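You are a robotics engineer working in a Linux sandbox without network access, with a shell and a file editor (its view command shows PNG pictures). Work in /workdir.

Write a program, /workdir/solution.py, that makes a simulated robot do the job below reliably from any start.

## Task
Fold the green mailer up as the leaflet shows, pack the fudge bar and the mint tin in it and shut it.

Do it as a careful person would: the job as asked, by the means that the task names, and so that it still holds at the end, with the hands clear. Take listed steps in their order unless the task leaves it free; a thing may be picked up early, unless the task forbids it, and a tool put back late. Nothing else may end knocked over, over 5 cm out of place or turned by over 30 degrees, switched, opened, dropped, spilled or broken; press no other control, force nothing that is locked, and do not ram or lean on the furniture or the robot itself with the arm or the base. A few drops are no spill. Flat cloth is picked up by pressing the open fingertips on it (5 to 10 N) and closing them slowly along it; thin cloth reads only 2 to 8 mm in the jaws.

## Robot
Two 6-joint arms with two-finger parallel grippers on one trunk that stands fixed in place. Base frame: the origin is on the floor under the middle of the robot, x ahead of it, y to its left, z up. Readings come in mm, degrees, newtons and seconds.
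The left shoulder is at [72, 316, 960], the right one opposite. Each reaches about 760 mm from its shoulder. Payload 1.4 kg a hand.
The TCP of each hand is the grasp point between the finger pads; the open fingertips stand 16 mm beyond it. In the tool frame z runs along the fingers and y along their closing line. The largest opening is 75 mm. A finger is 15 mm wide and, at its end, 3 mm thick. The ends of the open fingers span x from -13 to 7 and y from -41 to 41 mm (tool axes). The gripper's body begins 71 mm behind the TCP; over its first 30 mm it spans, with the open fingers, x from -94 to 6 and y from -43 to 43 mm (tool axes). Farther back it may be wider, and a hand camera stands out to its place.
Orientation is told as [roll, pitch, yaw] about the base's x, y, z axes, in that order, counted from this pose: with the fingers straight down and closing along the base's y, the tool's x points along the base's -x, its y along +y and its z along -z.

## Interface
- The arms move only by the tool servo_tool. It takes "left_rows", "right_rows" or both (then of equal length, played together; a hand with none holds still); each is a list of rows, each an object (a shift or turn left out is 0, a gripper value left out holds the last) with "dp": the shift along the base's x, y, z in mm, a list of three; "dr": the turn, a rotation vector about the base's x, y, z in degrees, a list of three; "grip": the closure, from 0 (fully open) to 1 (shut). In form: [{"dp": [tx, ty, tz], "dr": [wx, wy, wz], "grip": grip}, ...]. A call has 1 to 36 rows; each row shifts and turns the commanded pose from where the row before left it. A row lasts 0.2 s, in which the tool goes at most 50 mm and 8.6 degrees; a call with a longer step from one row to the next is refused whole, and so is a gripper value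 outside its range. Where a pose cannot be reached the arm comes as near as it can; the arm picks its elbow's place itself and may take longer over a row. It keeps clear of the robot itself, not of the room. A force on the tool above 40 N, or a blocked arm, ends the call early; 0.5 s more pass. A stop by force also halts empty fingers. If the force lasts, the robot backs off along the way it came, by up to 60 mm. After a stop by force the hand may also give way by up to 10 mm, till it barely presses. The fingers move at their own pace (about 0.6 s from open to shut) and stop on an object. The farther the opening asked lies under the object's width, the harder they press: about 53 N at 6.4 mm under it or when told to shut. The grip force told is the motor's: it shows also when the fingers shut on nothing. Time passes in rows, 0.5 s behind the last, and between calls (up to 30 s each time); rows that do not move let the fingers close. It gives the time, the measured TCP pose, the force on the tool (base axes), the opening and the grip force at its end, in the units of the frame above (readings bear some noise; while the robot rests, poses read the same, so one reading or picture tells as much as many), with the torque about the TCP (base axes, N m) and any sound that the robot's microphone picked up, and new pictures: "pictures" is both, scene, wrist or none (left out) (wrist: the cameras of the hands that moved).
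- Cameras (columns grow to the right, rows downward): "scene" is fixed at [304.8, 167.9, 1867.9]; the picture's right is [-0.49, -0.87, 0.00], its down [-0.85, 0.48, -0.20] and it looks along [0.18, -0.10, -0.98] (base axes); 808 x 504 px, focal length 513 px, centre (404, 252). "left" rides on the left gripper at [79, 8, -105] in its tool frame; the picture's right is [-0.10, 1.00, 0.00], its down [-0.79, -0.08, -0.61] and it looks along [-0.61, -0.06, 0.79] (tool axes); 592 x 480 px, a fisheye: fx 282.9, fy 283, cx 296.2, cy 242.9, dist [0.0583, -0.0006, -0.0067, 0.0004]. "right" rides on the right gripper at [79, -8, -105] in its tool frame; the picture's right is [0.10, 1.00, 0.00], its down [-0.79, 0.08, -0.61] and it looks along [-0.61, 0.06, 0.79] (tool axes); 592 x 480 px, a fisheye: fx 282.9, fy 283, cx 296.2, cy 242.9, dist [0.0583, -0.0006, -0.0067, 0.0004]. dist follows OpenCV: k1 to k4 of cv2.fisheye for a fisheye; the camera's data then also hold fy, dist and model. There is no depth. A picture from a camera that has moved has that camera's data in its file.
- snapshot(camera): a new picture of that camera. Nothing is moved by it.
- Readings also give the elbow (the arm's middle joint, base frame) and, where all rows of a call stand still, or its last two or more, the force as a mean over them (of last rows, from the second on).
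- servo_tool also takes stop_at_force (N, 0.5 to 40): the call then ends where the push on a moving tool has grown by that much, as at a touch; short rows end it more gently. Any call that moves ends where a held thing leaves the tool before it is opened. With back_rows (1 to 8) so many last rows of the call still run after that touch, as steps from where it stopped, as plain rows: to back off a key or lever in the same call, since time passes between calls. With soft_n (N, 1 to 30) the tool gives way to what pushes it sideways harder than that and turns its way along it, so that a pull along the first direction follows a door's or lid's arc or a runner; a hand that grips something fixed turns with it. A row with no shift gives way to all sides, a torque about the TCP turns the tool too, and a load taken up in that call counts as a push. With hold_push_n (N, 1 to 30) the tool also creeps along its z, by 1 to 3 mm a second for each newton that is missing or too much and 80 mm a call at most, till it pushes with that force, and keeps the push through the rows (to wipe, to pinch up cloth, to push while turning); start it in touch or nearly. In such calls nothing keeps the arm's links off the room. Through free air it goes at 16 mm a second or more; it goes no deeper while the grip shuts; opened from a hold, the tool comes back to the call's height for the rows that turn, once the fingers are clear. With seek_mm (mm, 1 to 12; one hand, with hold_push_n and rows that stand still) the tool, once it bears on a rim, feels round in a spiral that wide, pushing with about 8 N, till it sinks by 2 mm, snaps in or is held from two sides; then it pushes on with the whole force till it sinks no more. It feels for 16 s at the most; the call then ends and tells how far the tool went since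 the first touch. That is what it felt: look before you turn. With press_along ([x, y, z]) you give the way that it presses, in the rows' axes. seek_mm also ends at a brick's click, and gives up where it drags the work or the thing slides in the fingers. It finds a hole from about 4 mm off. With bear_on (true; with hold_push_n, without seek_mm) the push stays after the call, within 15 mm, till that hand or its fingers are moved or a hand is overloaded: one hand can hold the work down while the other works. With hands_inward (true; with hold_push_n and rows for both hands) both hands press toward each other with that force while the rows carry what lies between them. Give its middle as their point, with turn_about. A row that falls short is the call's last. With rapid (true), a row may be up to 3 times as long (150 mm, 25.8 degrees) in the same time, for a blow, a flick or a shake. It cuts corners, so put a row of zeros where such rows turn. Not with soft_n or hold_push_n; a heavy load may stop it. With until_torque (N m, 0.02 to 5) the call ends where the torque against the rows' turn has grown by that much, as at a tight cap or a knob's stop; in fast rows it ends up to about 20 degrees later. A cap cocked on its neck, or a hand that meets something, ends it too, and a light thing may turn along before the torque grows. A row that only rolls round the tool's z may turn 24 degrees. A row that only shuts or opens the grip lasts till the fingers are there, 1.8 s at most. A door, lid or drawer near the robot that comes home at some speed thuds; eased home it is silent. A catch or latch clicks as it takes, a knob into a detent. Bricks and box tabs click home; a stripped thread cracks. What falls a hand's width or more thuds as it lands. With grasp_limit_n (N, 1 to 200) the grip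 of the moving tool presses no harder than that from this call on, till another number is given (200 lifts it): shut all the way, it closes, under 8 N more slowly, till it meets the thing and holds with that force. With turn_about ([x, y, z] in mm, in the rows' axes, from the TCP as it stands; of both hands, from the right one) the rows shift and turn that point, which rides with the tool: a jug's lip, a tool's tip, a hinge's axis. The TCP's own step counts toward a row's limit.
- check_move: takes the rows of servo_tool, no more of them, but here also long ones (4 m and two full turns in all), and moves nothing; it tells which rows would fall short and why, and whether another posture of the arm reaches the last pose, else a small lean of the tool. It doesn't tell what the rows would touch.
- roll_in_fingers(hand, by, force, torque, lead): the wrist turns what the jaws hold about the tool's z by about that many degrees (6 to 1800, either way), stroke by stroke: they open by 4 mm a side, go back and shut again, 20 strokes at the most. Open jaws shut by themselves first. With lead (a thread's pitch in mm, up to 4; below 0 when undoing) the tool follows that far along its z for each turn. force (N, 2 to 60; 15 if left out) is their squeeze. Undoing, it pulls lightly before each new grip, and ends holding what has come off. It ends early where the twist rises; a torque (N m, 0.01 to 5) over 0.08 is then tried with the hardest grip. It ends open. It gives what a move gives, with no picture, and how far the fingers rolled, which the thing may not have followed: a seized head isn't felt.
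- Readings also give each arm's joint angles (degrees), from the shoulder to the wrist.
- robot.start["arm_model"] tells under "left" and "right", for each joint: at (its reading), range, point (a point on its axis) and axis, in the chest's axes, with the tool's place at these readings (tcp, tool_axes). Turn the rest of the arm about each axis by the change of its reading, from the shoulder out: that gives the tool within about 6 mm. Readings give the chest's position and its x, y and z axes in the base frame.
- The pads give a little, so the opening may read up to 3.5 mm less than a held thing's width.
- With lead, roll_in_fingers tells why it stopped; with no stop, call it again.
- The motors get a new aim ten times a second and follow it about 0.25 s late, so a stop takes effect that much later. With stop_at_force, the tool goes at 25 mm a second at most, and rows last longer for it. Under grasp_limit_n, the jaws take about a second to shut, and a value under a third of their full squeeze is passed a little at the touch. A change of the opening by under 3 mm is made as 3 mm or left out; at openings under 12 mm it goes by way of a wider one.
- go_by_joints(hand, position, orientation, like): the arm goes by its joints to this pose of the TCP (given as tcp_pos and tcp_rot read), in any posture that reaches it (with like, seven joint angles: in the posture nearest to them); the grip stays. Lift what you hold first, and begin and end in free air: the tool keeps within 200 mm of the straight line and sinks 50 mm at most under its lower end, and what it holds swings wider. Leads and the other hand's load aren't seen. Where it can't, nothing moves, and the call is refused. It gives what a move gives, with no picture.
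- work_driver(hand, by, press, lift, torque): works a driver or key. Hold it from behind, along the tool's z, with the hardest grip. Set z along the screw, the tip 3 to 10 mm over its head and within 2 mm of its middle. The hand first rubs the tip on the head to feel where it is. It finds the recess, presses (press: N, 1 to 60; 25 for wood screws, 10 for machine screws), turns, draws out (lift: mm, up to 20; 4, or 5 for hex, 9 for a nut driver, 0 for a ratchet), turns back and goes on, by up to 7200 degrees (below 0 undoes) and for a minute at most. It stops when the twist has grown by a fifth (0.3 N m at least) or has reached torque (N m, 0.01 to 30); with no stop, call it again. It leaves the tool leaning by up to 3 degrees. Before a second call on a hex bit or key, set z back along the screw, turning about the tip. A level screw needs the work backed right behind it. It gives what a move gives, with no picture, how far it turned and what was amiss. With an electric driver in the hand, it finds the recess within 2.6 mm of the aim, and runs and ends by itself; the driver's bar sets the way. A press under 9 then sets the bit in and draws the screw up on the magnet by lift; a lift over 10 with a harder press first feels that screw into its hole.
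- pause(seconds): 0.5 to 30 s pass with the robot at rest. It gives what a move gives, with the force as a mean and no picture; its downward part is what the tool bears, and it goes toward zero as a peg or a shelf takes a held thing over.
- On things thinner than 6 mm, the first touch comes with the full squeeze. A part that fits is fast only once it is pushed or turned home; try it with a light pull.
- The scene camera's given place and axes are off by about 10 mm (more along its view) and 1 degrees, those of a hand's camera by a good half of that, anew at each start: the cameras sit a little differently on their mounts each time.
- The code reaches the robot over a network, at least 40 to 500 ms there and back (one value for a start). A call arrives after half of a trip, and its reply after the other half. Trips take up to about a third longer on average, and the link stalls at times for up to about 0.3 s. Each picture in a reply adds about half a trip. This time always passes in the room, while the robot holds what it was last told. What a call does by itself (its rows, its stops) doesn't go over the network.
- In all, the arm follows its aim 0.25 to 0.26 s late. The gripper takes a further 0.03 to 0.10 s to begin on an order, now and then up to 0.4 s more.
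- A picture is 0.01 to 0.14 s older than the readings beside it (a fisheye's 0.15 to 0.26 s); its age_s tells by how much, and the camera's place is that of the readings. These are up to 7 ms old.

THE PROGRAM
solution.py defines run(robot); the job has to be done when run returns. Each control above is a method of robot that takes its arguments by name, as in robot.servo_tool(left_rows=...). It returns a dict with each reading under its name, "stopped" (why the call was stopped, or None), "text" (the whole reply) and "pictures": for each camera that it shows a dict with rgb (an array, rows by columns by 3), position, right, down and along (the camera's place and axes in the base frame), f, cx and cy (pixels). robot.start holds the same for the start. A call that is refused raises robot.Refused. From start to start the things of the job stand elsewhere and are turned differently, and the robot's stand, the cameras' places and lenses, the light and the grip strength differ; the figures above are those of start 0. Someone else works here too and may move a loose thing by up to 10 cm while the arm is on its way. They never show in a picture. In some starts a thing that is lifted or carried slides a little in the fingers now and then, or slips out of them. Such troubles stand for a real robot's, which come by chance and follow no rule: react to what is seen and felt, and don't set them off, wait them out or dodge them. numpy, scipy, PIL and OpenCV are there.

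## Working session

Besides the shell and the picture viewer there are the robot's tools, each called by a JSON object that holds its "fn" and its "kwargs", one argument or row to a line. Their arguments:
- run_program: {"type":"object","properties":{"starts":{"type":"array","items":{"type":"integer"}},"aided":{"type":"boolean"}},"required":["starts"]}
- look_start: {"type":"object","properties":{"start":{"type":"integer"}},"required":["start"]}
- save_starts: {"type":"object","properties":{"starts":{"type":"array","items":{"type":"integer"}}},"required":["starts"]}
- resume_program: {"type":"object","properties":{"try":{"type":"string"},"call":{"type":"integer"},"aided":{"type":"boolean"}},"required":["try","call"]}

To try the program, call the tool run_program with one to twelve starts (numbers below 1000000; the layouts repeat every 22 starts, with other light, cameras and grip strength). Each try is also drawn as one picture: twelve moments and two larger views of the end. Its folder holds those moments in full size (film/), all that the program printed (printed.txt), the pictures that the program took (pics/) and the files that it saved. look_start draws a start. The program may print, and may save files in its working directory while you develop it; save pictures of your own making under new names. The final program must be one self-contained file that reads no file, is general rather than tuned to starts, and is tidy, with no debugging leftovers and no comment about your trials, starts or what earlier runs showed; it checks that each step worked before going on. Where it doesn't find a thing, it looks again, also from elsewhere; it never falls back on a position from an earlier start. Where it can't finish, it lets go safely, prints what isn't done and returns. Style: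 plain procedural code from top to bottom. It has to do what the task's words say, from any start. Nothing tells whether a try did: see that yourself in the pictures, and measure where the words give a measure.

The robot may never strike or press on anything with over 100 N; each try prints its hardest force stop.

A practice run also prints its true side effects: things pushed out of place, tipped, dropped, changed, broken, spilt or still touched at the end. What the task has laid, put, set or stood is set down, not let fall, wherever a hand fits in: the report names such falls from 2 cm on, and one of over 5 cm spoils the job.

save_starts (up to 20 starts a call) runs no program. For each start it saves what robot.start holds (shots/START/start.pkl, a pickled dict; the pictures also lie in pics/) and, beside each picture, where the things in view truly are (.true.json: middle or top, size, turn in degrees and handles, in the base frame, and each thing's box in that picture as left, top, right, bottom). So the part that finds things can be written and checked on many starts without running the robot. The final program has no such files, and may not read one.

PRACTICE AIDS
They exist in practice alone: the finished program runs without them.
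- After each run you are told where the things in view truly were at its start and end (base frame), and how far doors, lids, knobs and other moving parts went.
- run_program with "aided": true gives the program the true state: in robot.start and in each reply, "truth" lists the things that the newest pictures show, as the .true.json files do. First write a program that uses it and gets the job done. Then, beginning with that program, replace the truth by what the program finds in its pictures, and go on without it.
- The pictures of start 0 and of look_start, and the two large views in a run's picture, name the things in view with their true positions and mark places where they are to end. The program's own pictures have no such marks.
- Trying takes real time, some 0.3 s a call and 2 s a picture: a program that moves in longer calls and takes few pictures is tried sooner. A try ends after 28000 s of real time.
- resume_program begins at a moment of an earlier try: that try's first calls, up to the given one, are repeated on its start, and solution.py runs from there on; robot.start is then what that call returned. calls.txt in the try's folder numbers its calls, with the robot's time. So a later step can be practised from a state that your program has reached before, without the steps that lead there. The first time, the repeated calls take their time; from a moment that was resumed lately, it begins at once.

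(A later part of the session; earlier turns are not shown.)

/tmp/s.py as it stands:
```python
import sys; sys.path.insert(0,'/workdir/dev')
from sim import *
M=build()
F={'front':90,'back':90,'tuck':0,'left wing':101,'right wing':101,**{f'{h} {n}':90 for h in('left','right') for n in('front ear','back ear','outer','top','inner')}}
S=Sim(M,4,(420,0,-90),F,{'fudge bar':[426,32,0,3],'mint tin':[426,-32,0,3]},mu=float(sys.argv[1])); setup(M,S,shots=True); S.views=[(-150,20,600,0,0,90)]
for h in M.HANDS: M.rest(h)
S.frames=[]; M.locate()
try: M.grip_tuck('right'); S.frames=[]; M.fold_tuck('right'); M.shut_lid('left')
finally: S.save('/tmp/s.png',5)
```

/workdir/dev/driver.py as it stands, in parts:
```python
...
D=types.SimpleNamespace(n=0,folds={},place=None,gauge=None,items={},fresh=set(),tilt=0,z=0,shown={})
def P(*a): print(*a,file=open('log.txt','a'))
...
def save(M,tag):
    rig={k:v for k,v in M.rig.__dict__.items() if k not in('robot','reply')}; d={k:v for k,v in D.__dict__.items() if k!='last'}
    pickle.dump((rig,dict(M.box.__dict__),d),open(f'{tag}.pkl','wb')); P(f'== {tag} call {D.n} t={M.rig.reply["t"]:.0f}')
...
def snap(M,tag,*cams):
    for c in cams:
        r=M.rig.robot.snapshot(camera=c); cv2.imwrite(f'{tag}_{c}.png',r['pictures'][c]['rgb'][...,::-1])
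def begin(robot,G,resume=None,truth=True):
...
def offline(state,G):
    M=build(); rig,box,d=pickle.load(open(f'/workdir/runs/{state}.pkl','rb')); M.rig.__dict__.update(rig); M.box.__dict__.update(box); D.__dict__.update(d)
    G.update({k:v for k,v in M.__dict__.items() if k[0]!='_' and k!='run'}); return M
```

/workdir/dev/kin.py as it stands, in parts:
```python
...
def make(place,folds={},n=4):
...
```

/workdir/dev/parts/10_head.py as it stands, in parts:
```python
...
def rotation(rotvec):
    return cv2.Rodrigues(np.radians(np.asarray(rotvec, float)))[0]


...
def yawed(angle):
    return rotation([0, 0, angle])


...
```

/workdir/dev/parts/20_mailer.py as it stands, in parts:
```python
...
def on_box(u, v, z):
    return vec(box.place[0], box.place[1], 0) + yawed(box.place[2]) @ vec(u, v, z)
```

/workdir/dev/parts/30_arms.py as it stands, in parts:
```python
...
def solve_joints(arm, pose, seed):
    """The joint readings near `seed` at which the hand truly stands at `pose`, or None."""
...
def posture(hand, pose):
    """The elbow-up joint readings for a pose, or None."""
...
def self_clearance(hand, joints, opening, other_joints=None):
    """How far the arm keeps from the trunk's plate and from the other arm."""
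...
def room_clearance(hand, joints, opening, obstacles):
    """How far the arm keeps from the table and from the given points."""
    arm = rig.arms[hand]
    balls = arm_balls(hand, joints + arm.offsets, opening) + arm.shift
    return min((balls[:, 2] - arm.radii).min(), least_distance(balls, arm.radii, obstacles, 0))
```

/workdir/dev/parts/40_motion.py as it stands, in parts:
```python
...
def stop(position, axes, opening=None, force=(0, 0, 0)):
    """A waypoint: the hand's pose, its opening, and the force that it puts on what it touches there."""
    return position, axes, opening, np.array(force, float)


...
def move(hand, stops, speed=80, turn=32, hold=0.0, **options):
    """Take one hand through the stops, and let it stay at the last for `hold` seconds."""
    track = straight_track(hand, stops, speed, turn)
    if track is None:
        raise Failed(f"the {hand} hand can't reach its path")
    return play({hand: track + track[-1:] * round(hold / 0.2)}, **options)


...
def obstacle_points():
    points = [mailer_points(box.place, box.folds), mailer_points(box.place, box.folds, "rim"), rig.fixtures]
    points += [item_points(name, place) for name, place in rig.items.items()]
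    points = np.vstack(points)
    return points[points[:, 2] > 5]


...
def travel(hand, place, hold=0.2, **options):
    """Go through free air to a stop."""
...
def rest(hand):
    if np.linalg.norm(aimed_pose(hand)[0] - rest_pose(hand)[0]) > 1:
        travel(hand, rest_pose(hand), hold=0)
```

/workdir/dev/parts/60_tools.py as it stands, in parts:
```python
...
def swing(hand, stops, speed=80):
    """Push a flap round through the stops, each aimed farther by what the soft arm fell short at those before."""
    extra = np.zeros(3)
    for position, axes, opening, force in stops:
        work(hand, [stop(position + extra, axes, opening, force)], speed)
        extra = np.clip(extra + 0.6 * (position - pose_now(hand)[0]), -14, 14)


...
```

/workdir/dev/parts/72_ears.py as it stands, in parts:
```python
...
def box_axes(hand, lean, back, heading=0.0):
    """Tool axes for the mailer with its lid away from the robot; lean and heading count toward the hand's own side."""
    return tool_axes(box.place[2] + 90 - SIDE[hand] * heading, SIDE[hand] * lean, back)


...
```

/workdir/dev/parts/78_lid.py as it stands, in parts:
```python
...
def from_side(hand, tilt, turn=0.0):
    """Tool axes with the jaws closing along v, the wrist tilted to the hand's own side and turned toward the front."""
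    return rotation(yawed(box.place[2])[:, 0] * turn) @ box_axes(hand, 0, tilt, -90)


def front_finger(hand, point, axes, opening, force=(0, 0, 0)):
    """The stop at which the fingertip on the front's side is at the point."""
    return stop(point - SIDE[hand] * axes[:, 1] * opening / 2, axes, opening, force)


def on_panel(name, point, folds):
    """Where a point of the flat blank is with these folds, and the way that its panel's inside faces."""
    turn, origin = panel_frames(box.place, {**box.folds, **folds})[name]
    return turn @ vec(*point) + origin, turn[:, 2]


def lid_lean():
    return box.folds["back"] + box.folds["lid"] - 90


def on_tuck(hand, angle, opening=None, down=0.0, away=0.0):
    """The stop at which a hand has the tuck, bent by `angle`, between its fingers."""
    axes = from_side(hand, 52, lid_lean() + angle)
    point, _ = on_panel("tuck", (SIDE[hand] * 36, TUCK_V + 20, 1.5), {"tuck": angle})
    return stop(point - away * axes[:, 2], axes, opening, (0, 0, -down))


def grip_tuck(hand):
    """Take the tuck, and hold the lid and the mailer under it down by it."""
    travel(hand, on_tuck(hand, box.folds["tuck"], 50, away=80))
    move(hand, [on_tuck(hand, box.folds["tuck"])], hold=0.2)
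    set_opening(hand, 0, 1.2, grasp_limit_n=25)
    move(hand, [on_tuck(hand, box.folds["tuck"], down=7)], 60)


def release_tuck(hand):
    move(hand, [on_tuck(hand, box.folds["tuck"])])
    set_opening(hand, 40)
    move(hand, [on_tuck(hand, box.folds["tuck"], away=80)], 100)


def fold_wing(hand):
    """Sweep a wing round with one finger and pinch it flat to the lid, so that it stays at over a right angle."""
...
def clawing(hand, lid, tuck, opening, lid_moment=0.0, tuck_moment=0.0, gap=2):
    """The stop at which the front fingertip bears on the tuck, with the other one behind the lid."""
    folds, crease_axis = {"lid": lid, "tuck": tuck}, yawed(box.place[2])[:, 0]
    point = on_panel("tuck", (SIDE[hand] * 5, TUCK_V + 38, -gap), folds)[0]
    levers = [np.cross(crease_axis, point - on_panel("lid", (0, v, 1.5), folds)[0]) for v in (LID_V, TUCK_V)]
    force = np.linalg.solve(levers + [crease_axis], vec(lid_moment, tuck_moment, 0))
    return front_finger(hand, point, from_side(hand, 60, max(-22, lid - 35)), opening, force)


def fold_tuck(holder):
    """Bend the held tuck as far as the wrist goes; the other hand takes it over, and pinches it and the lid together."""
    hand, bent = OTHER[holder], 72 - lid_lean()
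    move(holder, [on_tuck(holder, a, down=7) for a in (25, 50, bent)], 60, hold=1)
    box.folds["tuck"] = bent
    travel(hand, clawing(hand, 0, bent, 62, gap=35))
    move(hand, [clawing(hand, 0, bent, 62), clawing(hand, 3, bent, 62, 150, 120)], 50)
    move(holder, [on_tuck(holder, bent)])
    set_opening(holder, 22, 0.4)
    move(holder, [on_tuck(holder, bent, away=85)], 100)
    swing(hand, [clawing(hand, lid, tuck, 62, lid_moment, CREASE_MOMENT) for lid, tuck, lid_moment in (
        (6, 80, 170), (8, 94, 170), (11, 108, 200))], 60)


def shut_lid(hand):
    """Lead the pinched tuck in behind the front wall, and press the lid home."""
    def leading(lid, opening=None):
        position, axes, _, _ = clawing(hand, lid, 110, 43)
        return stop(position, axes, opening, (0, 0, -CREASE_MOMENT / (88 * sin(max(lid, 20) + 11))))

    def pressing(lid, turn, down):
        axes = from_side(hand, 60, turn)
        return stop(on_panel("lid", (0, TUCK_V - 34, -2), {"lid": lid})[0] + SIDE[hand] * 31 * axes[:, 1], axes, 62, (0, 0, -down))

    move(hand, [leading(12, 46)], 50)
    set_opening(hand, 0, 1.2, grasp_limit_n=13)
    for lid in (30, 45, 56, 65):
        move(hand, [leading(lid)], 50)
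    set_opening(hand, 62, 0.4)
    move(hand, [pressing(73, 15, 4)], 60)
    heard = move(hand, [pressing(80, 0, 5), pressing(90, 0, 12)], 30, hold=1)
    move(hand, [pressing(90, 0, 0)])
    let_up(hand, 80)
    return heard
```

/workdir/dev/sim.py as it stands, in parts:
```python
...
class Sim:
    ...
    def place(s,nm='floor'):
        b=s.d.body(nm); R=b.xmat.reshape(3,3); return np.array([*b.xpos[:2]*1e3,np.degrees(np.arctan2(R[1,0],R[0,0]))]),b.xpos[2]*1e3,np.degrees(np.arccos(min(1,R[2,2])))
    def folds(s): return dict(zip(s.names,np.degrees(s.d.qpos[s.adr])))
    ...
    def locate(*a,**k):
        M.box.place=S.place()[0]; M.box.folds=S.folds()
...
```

```bash
cd /workdir
cat > /tmp/k.py <<'E'
import sys; sys.path.insert(0,'/workdir/dev')
from search import *
F={'front':90,'back':90,'tuck':0,'left wing':101,'right wing':101,**{f'{h} {n}':90 for h in('left','right') for n in('front ear','back ear','outer','top','inner')}}
for X in (400,430):
 M=make((X,0,-90),F); arm=M.rig.arms['right']; ua=M.yawed(-90)[:,0]
 for head,sg in((-90,1),(90,-1)):
  for tilt in(30,42,52,62,72):
    j=None; row=[]
    for T in range(0,121,10):
        A=M.rotation(ua*T)@M.box_axes('right',0,sg*tilt,head); p=M.on_panel('tuck',(36,M.TUCK_V+30,1.5),{'tuck':T})[0]
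        j=M.posture('right',(p,A)) if j is None else M.solve_joints(arm,(p,A),j)
        if j is None: row.append('%d:-'%T); continue
        m=np.minimum(j-arm.limits[:,0],arm.limits[:,1]-j)
        if T in(0,40,70,90,100,110): row.append('%d:j%d=%.0f/g%.0f'%(T,m.argmin()+1,m.min(),M.self_clearance('right',j,0)))
    print(X,head,tilt,*row)
E
python3 /tmp/k.py
```

```text
400 -90 30 0:j4=21/g112 40:j3=54/g112 70:j3=28/g112 90:- 100:- 110:- 120:-
400 -90 42 0:j4=33/g112 40:j3=48/g112 70:j3=24/g107 90:- 100:- 110:- 120:-
400 -90 52 0:j5=40/g112 40:j3=44/g112 70:j3=23/g105 90:- 100:- 110:- 120:-
400 -90 62 0:j5=31/g112 40:j3=42/g112 70:j4=21/g105 90:- 100:- 110:- 120:-
400 -90 72 0:j5=21/g112 40:j5=31/g112 70:j4=17/g110 90:- 100:- 110:- 120:-
400 90 30 0:j6=7/g112 40:j6=9/g112 70:j6=18/g111 90:- 100:- 110:- 120:-
400 90 42 0:j6=8/g112 40:j6=11/g112 70:j6=20/g112 90:- 100:- 110:- 120:-
400 90 52 0:j6=7/g112 40:j6=12/g112 70:j6=21/g112 90:- 100:- 110:- 120:-
400 90 62 0:j6=4/g112 40:j6=11/g112 70:j6=21/g112 90:- 100:- 110:- 120:-
400 90 72 0:- 10:- 40:j6=8/g112 70:j6=20/g112 90:j4=4/g112 100:- 110:- 120:-
430 -90 30 0:j4=14/g112 40:j6=55/g112 70:j3=33/g112 90:- 100:- 110:- 120:-
430 -90 42 0:j4=28/g112 40:j6=52/g112 70:j3=30/g112 90:- 100:- 110:- 120:-
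430 -90 52 0:j4=38/g112 40:j6=51/g112 70:j4=27/g112 90:- 100:- 110:- 120:-
430 -90 62 0:j5=30/g112 40:j5=42/g112 70:j4=24/g112 90:- 100:- 110:- 120:-
430 -90 72 0:j5=21/g112 40:j5=30/g112 70:j4=21/g112 90:- 100:- 110:- 120:-
430 90 30 0:j6=8/g112 40:j6=10/g112 70:j6=19/g112 90:- 100:- 110:- 120:-
430 90 42 0:j6=9/g112 40:j6=12/g112 70:j6=21/g112 90:- 100:- 110:- 120:-
430 90 52 0:j6=8/g112 40:j6=13/g112 70:j6=21/g112 90:- 100:- 110:- 120:-
430 90 62 0:j6=6/g112 40:j6=12/g112 70:j6=21/g112 90:j4=4/g112 100:- 110:- 120:-
430 90 72 0:- 10:- 40:j6=9/g112 70:j6=20/g112 90:j4=9/g112 100:- 110:- 120:-
```

```bash
cd /workdir
python3 - <<'E'
f='dev/parts/78_lid.py'; s=open(f).read()
a=s.index('def on_tuck'); b=s.index('def grip_tuck')
s=s[:a]+'''def on_tuck(hand, angle, opening=None, down=0.0, away=0.0, rock=0.0):
    """The stop at which a hand has the tuck, bent by `angle`, between its fingers, with the mailer rocked back by `rock`."""
    axes, edge = from_side(hand, 46, lid_lean() + angle - rock), on_box(0, FLOOR_V + 1.5, 0)
    rocked = rotation(-rock * yawed(box.place[2])[:, 0])
    point = edge + rocked @ (on_panel("tuck", (SIDE[hand] * 18, TUCK_V + 22, 1.5), {"tuck": angle})[0] - edge)
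    return stop(point - away * axes[:, 2], axes, opening, -down * rocked[:, 2])


'''+s[b:]
a=s.index('def fold_tuck'); b=s.index('def shut_lid')
s=s[:a]+'''def crease_tuck(hand):
    """Bend the held tuck forward; where the wrist goes no farther, rock the mailer back on its edge."""
    move(hand, [on_tuck(hand, angle - lid_lean(), down=7, rock=rock) for angle, rock in (
        (25, 0), (50, 0), (74, 0), (86, 7), (97, 14), (108, 22))], 60, hold=4)
    move(hand, [on_tuck(hand, angle - lid_lean(), down=6, rock=rock) for angle, rock in ((92, 14), (78, 7), (64, 0))], 50)
    box.folds["tuck"] = 62


'''+s[b:]
s=s.replace('''    move(hand, [leading(12, 46)], 50)
''','''    start = box.folds["tuck"]
    travel(hand, clawing(hand, 0, start, 62, gap=35))
    move(hand, [clawing(hand, 0, start, 62, gap=6)], 50)
    swing(hand, [clawing(hand, lid, tuck, 62, lid_moment, moment, 6) for lid, tuck, lid_moment, moment in (
        (5, start + 3, 130, 120), (8, 78, 190, 180), (9, 93, 170, 230), (11, 108, 200, 280))], 60)
    move(hand, [leading(12, 46)], 50)
''')
s=s.replace("TUCK_V + 38, -gap","TUCK_V + 40, -gap")
open(f,'w').write(s)
s=open('/tmp/s.py').read()
s=s.replace("M.fold_tuck('right'); M.shut_lid('left')","M.crease_tuck('right'); M.release_tuck('right'); M.locate(); M.shut_lid('right')").replace("(-150,20,600","(-170,12,600")
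open('/tmp/s.py','w').write(s)
E
python3 /tmp/s.py 0.45 2>&1 | tail -n +6 | cut -c1-170
```

```text
11 grip_tuck:1254 r e-0,0,1 w3 box420,-0,-90 | rf-1_0>T:2 rf-1_1>T:2 rf-1_2>T:2 rf-1_3>T:2 rf+1_0>T:2 rf+1_1>T:2 rf+1_2>T:2 rf+1_3>T:1  
20 crease_tuck:1295 r e-1,-3,0 w3 box424,1,-90/z20,t21 B=86 L=4 T=106 | rf-1_0>T:5 rf-1_1>T:3 rf-1_2>T:3 rf-1_3>T:3 rf+1_0>T:3 rf+1_1>T:3 rf+1_2>T:4 rf+1_3>T:3  
23 crease_tuck:1297 r e-1,1,0 w3 box420,1,-90 T=64 | rf-1_0>T:4 rf-1_1>T:4 rf-1_2>T:3 rf-1_3>T:3 rf+1_0>T:3 rf+1_1>T:3 rf+1_2>T:3 rf+1_3>T:3  
24 release_tuck:1258 r e-1,0,1 w3 box420,1,-90 T=62 | rf-1_0>T:3 rf-1_1>T:2 rf-1_2>T:2 rf-1_3>T:1 rf+1_0>T:2 rf+1_1>T:2 rf+1_2>T:2 rf+1_3>T:2  
25 release_tuck:1259 r e-0,-0,-1 w40 box420,1,-90 L=0 | rf-1_0>T:2 rf-1_1>T:2 rf-1_2>T:2 rf-1_3>T:1 rf+1_0>T:2 rf+1_1>T:2 rf+1_2>T:1 rf+1_3>T:1  
26 release_tuck:1260 r e-1,0,0 w40 box420,1,-90 |  
30 shut_lid:1312 r e-0,-1,-2 w62 box420,1,-90 |  
31 shut_lid:1313 r e1,1,-1 w62 box420,1,-90 | rf+1_0>T:1  
32 shut_lid:1314 r e2,-0,-7 w62 box420,1,-90 B=90 L=6 T=63 | rf+1_0>T:3  
33 shut_lid:1314 r e4,1,-6 w62 box420,1,-90 L=10 T=69 | rf+1_0>T:4  
34 shut_lid:1314 r e5,2,-4 w62 box420,1,-90 T=82 | rf+1_0>T:6  
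35 shut_lid:1314 r e6,2,-0 w63 box420,1,-90 L=14 T=97 | rf+1_0>T:8  
36 shut_lid:1316 r e1,-5,1 w47 box420,1,-90 L=19 T=104 | rf+1_0>T:9  
38 shut_lid:1317 r e1,-3,2 w36 box420,1,-90 L=16 T=114 | rf+1_0>T:23 rf-1_0>L:12  
39 shut_lid:1319 r e0,2,10 w32 box420,1,-90 L=29 | rf-1_0>L:13 rf+1_0>T:17  
40 shut_lid:1319 r e-3,-2,7 w29 box424,4,-90 L=49 | rf-1_0>L:14 rf+1_0>T:15  
41 shut_lid:1319 r e-5,-2,6 w27 box427,6,-90 L=62 | rf-1_0>L:14 rf+1_0>T:13  
42 shut_lid:1319 r e-5,-4,5 w25 box427,6,-90 L=72 | rf-1_0>L:13 rf+1_0>T:12  
43 shut_lid:1320 r e2,-6,-9 w62 box430,6,-90 T=99 | rf-1_0>L:13 rf+1_0>T:12  
44 shut_lid:1321 r e5,6,-1 w62 box430,6,-90 | rf-1_0>L:5  
48 shut_lid:1322 r e6,6,-4 w62 box430,6,-90 L=92 T=88 | rf-1_0>L:12  
49 shut_lid:1323 r e2,-0,-2 w62 box430,6,-90 | rf-1_0>L:11  
50 shut_lid:1324 r e1,1,-1 w62 box430,6,-90 |  
```

```bash
cd /workdir && cat > solution.py <<'E'
import sys; sys.path.insert(0,'/workdir/dev')
from driver import *
def run(robot):
    M=begin(robot,globals(),'049_start4/wing')
    try:
        grip_tuck('right'); fold_wing('left'); rest('left'); save(M,'wings')
        crease_tuck('right'); release_tuck('right'); M.locate(); save(M,'tuck')
        if D.folds['tuck']<52: return
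        P(shut_lid('right').count('click')); rest('right'); rest('left'); snap(M,'d','right','left','scene'); M.locate()
        save(M,'lid')
    except Exception: P(traceback.format_exc()[-900:])
E
```

```text
(no output)
```

{"fn": "resume_program", "kwargs": {
  "try": "049_start4",
  "call": 251,
  "aided": true
}}

```text
start 4: the program ran to its end; ended at 709 s after 24 calls; force stops 0; side effects: none; picture: runs/052_start4/film.png
truly, at the start (base frame, mm): green mailer middle [424.0, 114.0, 741.0], turned 94.0 degrees; fudge bar middle [496.0, 361.0, 749.0], turned 72.0 degrees; green mailer inside top [420.0, 114.0, 743.0], turned 94.0 degrees; mint tin middle [425.0, -365.0, 749.0], turned 31.0 degrees; chocolate mousse middle [300.0, -650.0, 769.0], turned -90.0 degrees; green mailer right inner wall middle [409.0, 308.0, 741.0], turned to 0.0 degrees (shut 90.0, open 0.0); green mailer right wall top middle [412.0, 274.0, 741.0], turned to 0.0 degrees (shut 90.0, open 0.0); green mailer right back ear middle [329.0, 223.0, 741.0], turned to 0.0 degrees (shut 90.0, open 0.0); green mailer right lid wing middle [241.0, 207.0, 741.0], turned to 0.0 degrees (shut 90.0, open 0.0); pistachio mousse middle [300.0, -725.0, 769.0], turned -90.0 degrees; green mailer right outer wall middle [414.0, 239.0, 741.0], turned to 0.0 degrees (shut 90.0, open 0.0); green mailer right front ear middle [502.0, 235.0, 741.0], turned to -0.0 degrees (shut 90.0, open 0.0); raspberry mousse middle [300.0, -800.0, 769.0], turned -90.0 degrees; red napkin middle [491.0, -750.0, 762.0], its own corners [[414.0, -772.0, 745.0], [484.0, -844.0, 741.0], [566.0, -836.0, 772.0], [409.0, -635.0, 744.0]], 18% lying open; green mailer lid middle [250.0, 102.0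, 741.0], turned to -0.0 degrees (shut 90.0, open 0.0)
truly, at the end (base frame, mm): green mailer middle [425.0, 11.0, 741.0], turned -88.0 degrees; fudge bar middle [428.0, 43.0, 752.0], turned 2.0 degrees; green mailer inside top [429.0, 11.0, 743.0], turned -88.0 degrees; mint tin middle [443.0, -20.0, 752.0], turned 3.0 degrees; green mailer tuck flap middle [461.0, 12.0, 928.0], turned to 62.5 degrees (shut 90.0, open 0.0); green mailer right lid wing middle [464.0, -65.0, 860.0], turned to 101.4 degrees (shut 90.0, open 0.0); green mailer lid middle [484.0, 13.0, 859.0], turned to -1.1 degrees (shut 90.0, open 0.0); green mailer right wall top middle [429.0, -79.0, 805.0], turned to 79.3 degrees (shut 90.0, open 0.0); green mailer right inner wall middle [429.0, -76.0, 775.0], turned to 100.0 degrees (shut 90.0, open 0.0); green mailer right outer wall middle [429.0, -83.0, 773.0], turned to 89.7 degrees (shut 90.0, open 0.0); green mailer left lid wing middle [458.0, 90.0, 860.0], turned to 101.1 degrees (shut 90.0, open 0.0); green mailer front wall middle [369.0, 8.0, 773.0], turned to 90.1 degrees (shut 90.0, open 0.0); green mailer back wall middle [482.0, 13.0, 773.0], turned to 89.4 degrees (shut 90.0, open 0.0); green mailer left wall top middle [422.0, 101.0, 805.0], turned to 81.2 degrees (shut 90.0, open 0.0); green mailer left inner wall middle [422.0, 97.0, 775.0], turned to 98.1 degrees (shut 90.0, open 0.0); green mailer left front ear middle [390.0, 99.0, 772.0], turned to 89.7 degrees (shut 90.0, open 0.0)
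truly, parts that move: green mailer right inner wall turns from 90 (shut) to 0 (open) degrees: 0 at the start, 0 to 100 on the way, 100 at the end; green mailer right wall top turns from 90 (shut) to 0 (open) degrees: 0 at the start, 0 to 79.3 on the way, 79.3 at the end; green mailer right back ear turns from 90 (shut) to 0 (open) degrees: 0 at the start, 0 to 0 on the way, 0 at the end; green mailer right lid wing turns from 90 (shut) to 0 (open) degrees: 0 at the start, 0 to 101.4 on the way, 101.4 at the end; green mailer right outer wall turns from 90 (shut) to 0 (open) degrees: 0 at the start, 0 to 89.7 on the way, 89.7 at the end; green mailer right front ear turns from 90 (shut) to 0 (open) degrees: -0 at the start, -0 to -0 on the way, -0 at the end; green mailer lid turns from 90 (shut) to 0 (open) degrees: -0 at the start, -2.2 to 0.7 on the way, -1.1 at the end; green mailer left lid wing turns from 90 (shut) to 0 (open) degrees: 0.1 at the start, 0.1 to 172 on the way, 101.1 at the end
```

```bash
cd /workdir && d=$(ls -d runs/* | tail -1); cat $d/log.txt | sed -E 's/ (fudg|mint)[-0-9,]+//g' | tail -n +15
```

```text
266 fold_wing:1278 l @-44,53,119 e-0,-3,-6 F-1,-1,-0 w8 box426,8,-87/z1,t0 lw=172 
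267 fold_wing:1279 l @-44,54,119 e0,-2,-5 F-0,1,-1 w72 lw=137 
268 fold_wing:1280 l @-149,56,124 e1,-0,-0 F1,0,1 w72 box427,8,-87/z1,t0 lw=101 
269 run:6 l @-319,-125,188 e2,3,-2 F1,3,1 w72 box427,8,-87 
== wings call 269 t=690
271 crease_tuck:1295 r @18,93,159 e-0,-8,-5 F1,-2,2 w2 box431,10,-88/z21,t22 T=108 
272 crease_tuck:1297 r @18,38,181 e-0,-0,-3 F-0,4,0 w2 box426,10,-87/z1,t1 L=-2 T=69 
273 release_tuck:1258 r @19,38,183 e1,-1,-1 F1,-1,-0 w2 box425,11,-88/z1,t0 T=65 
274 release_tuck:1259 r @18,38,184 e0,-0,-0 F0,-1,-0 w40 box425,11,-88 T=62 
275 release_tuck:1260 r @75,-9,214 e-1,1,3 F-2,1,-2 w40 
== tuck call 275 t=708
Traceback (most recent call last):
  File "solution.py", line 9, in run
    P(shut_lid('right').count('click')); rest('right'); rest('left'); snap(M,'d','right','left','scene'); M.locate()
      ~~~~~~~~^^^^^^^^^
  File "main", line 1312, in shut_lid
  File "main", line 439, in travel
main.Failed: the right hand finds no way to its place
```

```bash
cd /workdir
cat > /tmp/k.py <<'E'
import sys; sys.path.insert(0,'/workdir/dev')
from driver import *
M=offline('052_start4/tuck',globals()); print(box.place,rig.table)
for hand in HANDS:
 arm=rig.arms[hand]
 for tilt in(50,60,70):
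  row=[]
  for turn in(-22,-15,-8,0):
    p=on_panel('tuck',(SIDE[hand]*5,TUCK_V+40,-35),{'lid':0,'tuck':62})[0]; st=front_finger(hand,p,from_side(hand,tilt,turn),62)
    j=posture(hand,st)
    if j is None: row.append('-'); continue
    m=np.minimum(j-arm.limits[:,0],arm.limits[:,1]-j); row.append('j%d=%.0f/c%.0f'%(m.argmin()+1,m.min(),room_clearance(hand,j,62,obstacle_points())))
  print(hand,tilt,*row)
E
python3 /tmp/k.py
```

```text
[432.6  19.2 -86.7] namespace(near=np.float64(245.0), far=np.int64(730), right=np.int64(-525), left=np.int64(605))
left 50 - j4=4/c30 j4=19/c30 j4=32/c30
left 60 j4=16/c29 j4=27/c29 j5=32/c29 j5=34/c29
left 70 j5=19/c28 j5=21/c28 j5=23/c28 j5=25/c28
right 50 - - - j4=20/c30
right 60 - - j4=23/c29 j5=36/c29
right 70 j5=21/c28 j5=22/c28 j5=24/c28 j5=26/c28
```

```bash
cd /workdir && sed -i 's/from_side(hand, 60, max(-22, lid - 35))/from_side(hand, 66, max(-15, lid - 35))/' dev/parts/78_lid.py && python3 /tmp/s.py 0.55 2>&1 | tail -n +12 | cut -c1-130; cat > solution.py <<'E'
import sys; sys.path.insert(0,'/workdir/dev')
from driver import *
def run(robot):
    M=begin(robot,globals(),'052_start4/tuck')
    try:
        P(shut_lid('right').count('click')); rest('right'); rest('left'); snap(M,'d','right','left','scene'); M.locate()
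        save(M,'lid')
    except Exception: P(traceback.format_exc()[-900:])
E
```

```text
30 shut_lid:1312 r e0,-1,-2 w62 box420,1,-90 |  
31 shut_lid:1313 r e1,1,-1 w62 box420,1,-90 | rf+1_0>T:1  
32 shut_lid:1314 r e2,-1,-5 w62 box420,1,-90 B=89 L=5 T=66 | rf+1_0>T:3  
33 shut_lid:1314 r e3,-0,-5 w62 box420,1,-90 L=8 T=74 | rf+1_0>T:4  
34 shut_lid:1314 r e4,1,-3 w62 box420,1,-90 T=87 | rf+1_0>T:6  
35 shut_lid:1314 r e5,2,1 w62 box420,1,-90 L=11 T=99 | rf+1_0>T:8  
36 shut_lid:1316 r e1,-6,-1 w46 box420,1,-90 L=17 T=107 | rf+1_0>T:8  
38 shut_lid:1317 r e0,-4,0 w37 box420,1,-90 L=15 T=114 | rf+1_0>T:15 rf-1_0>L:10  
39 shut_lid:1319 r e0,3,10 w36 box420,1,-90 L=28 | rf-1_0>L:14 rf+1_0>T:16  
40 shut_lid:1319 r e-2,-0,8 w34 box422,3,-90 L=46 | rf-1_0>L:15 rf+1_0>T:14  
41 shut_lid:1319 r e-3,-1,7 w33 box424,4,-90 L=58 | rf-1_0>L:15 rf+1_0>T:13  
42 shut_lid:1319 r e-3,-3,5 w31 box424,4,-90 L=69 | rf-1_0>L:14 rf+1_0>T:12  
43 shut_lid:1320 r e1,1,-1 w62 box427,4,-90 L=71 T=99 | rf-1_0>L:13 rf+1_0>T:12 rf+1_0>F:4  
44 shut_lid:1321 r e6,9,0 w62 box425,3,-90 | rf+1_0>F:4 rf-1_0>L:7  
48 shut_lid:1322 r e6,8,-4 w62 box425,3,-90 L=92 T=88 | rf-1_0>L:11  
49 shut_lid:1323 r e2,1,-1 w62 box425,4,-90 | rf-1_0>L:9  
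50 shut_lid:1324 r e1,1,-1 w62 box425,4,-90 |  
```

{"fn": "resume_program", "kwargs": {
  "try": "052_start4",
  "call": 275,
  "aided": true
}}

```text
start 4: the program ran to its end; ended at 749 s after 21 calls; force stops 0; side effects: none; picture: runs/053_start4/film.png
truly, at the start (base frame, mm): green mailer middle [424.0, 114.0, 741.0], turned 94.0 degrees; fudge bar middle [496.0, 361.0, 749.0], turned 72.0 degrees; green mailer inside top [420.0, 114.0, 743.0], turned 94.0 degrees; mint tin middle [425.0, -365.0, 749.0], turned 31.0 degrees; chocolate mousse middle [300.0, -650.0, 769.0], turned -90.0 degrees; green mailer right inner wall middle [409.0, 308.0, 741.0], turned to 0.0 degrees (shut 90.0, open 0.0); green mailer right wall top middle [412.0, 274.0, 741.0], turned to 0.0 degrees (shut 90.0, open 0.0); green mailer right back ear middle [329.0, 223.0, 741.0], turned to 0.0 degrees (shut 90.0, open 0.0); green mailer right lid wing middle [241.0, 207.0, 741.0], turned to 0.0 degrees (shut 90.0, open 0.0); pistachio mousse middle [300.0, -725.0, 769.0], turned -90.0 degrees; green mailer right outer wall middle [414.0, 239.0, 741.0], turned to 0.0 degrees (shut 90.0, open 0.0); green mailer right front ear middle [502.0, 235.0, 741.0], turned to -0.0 degrees (shut 90.0, open 0.0); raspberry mousse middle [300.0, -800.0, 769.0], turned -90.0 degrees; red napkin middle [491.0, -750.0, 762.0], its own corners [[414.0, -772.0, 745.0], [484.0, -844.0, 741.0], [566.0, -836.0, 772.0], [409.0, -635.0, 744.0]], 18% lying open; green mailer lid middle [250.0, 102.0, 741.0], turned to -0.0 degrees (shut 90.0, open 0.0)
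truly, at the end (base frame, mm): green mailer middle [431.0, 12.0, 741.0], turned -87.0 degrees; green mailer left wall top middle [426.0, 102.0, 805.0], turned to 81.2 degrees (shut 90.0, open 0.0); green mailer left outer wall middle [426.0, 106.0, 773.0], turned to 89.6 degrees (shut 90.0, open 0.0); green mailer left inner wall middle [427.0, 99.0, 775.0], turned to 98.1 degrees (shut 90.0, open 0.0); green mailer right wall top middle [435.0, -78.0, 805.0], turned to 79.3 degrees (shut 90.0, open 0.0); green mailer right outer wall middle [436.0, -81.0, 773.0], turned to 89.7 degrees (shut 90.0, open 0.0); green mailer right inner wall middle [435.0, -74.0, 775.0], turned to 100.0 degrees (shut 90.0, open 0.0); chocolate mousse middle [300.0, -650.0, 769.0], turned -90.0 degrees; green mailer front wall middle [374.0, 9.0, 773.0], turned to 89.2 degrees (shut 90.0, open 0.0); green mailer tuck flap middle [377.0, 10.0, 772.0], turned to 88.4 degrees (shut 90.0, open 0.0); green mailer lid middle [431.0, 12.0, 802.0], turned to 91.2 degrees (shut 90.0, open 0.0); green mailer back wall middle [487.0, 15.0, 773.0], turned to 91.2 degrees (shut 90.0, open 0.0); pistachio mousse middle [300.0, -725.0, 769.0], turned -90.0 degrees
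truly, parts that move: green mailer right inner wall turns from 90 (shut) to 0 (open) degrees: 0 at the start, 0 to 100 on the way, 100 at the end; green mailer right wall top turns from 90 (shut) to 0 (open) degrees: 0 at the start, 0 to 79.3 on the way, 79.3 at the end; green mailer right back ear turns from 90 (shut) to 0 (open) degrees: 0 at the start, 0 to 0 on the way, 0 at the end; green mailer right lid wing turns from 90 (shut) to 0 (open) degrees: 0 at the start, 0 to 101.4 on the way, 101.3 at the end; green mailer right outer wall turns from 90 (shut) to 0 (open) degrees: 0 at the start, 0 to 89.7 on the way, 89.7 at the end; green mailer right front ear turns from 90 (shut) to 0 (open) degrees: -0 at the start, -0 to -0 on the way, -0 at the end; green mailer lid turns from 90 (shut) to 0 (open) degrees: -0 at the start, -2.2 to 91.2 on the way, 91.2 at the end; green mailer left lid wing turns from 90 (shut) to 0 (open) degrees: 0.1 at the start, 0.1 to 172 on the way, 100.9 at the end
```

```bash
cd /workdir && d=$(ls -d runs/* | tail -1); cat $d/log.txt | sed -E 's/ (fudg|mint)[-0-9,]+//g'
```

```text
276 shut_lid:1312 r @4,69,219 e-1,-1,1 F0,1,1 w62 
277 shut_lid:1313 r @6,57,190 e1,1,-2 F0,5,1 w62 L=-0 
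278 shut_lid:1314 r @9,44,175 e4,1,-12 F1,-7,0 w62 L=6 T=72 
279 shut_lid:1314 r @7,34,169 e4,1,-15 F-0,4,1 w63 T=82 
280 shut_lid:1314 r @8,32,161 e6,2,-15 F1,4,3 w63 L=9 T=92 
281 shut_lid:1314 r @7,31,152 e7,3,-14 F-0,4,3 w63 L=10 T=104 
282 shut_lid:1316 r @6,16,141 e1,-4,-7 F1,-5,4 w47 box426,11,-88 L=15 T=113 
283 shut_lid:1317 r @7,18,141 e2,-2,-8 F1,-2,4 w44 T=115 
284 shut_lid:1319 r @5,-0,133 e0,4,2 F1,4,5 w43 L=27 
285 shut_lid:1319 r @4,-16,116 e-1,3,4 F1,4,2 w41 box427,12,-88 L=44 
286 shut_lid:1319 r @3,-25,101 e-2,2,5 F0,1,2 w40 box428,12,-88 L=55 
287 shut_lid:1319 r @3,-31,88 e-2,-0,5 F1,1,5 w40 L=64 
288 shut_lid:1320 r @5,-33,84 e-0,-2,1 F1,-1,3 w62 box431,12,-87 T=105 
289 shut_lid:1321 r @1,-34,87 e1,10,4 F-0,4,0 w62 F=89 
290 shut_lid:1322 r @-0,-42,63 e-0,7,-6 F0,-1,8 w62 L=91 T=88 
291 shut_lid:1323 r @-1,-47,68 e-1,2,-1 F-2,1,-4 w62 
292 shut_lid:1324 r @0,-51,145 e0,-1,-4 F-0,-1,-2 w62 
0
293 run:6 r @339,-163,189 e-2,-1,-1 F-1,-3,-1 w62 
== lid call 296 t=747
```

```bash
cd /workdir; python3 -c "
import cv2,numpy as np
d='runs/053_start4/'
a=[cv2.imread(d+'d_%s.png'%c) for c in('left','right','scene')]
a[2]=cv2.resize(a[2][130:370,280:576],(592,480))
cv2.imwrite('/tmp/a.png',np.hstack(a))"
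```

```text
(no output)
```

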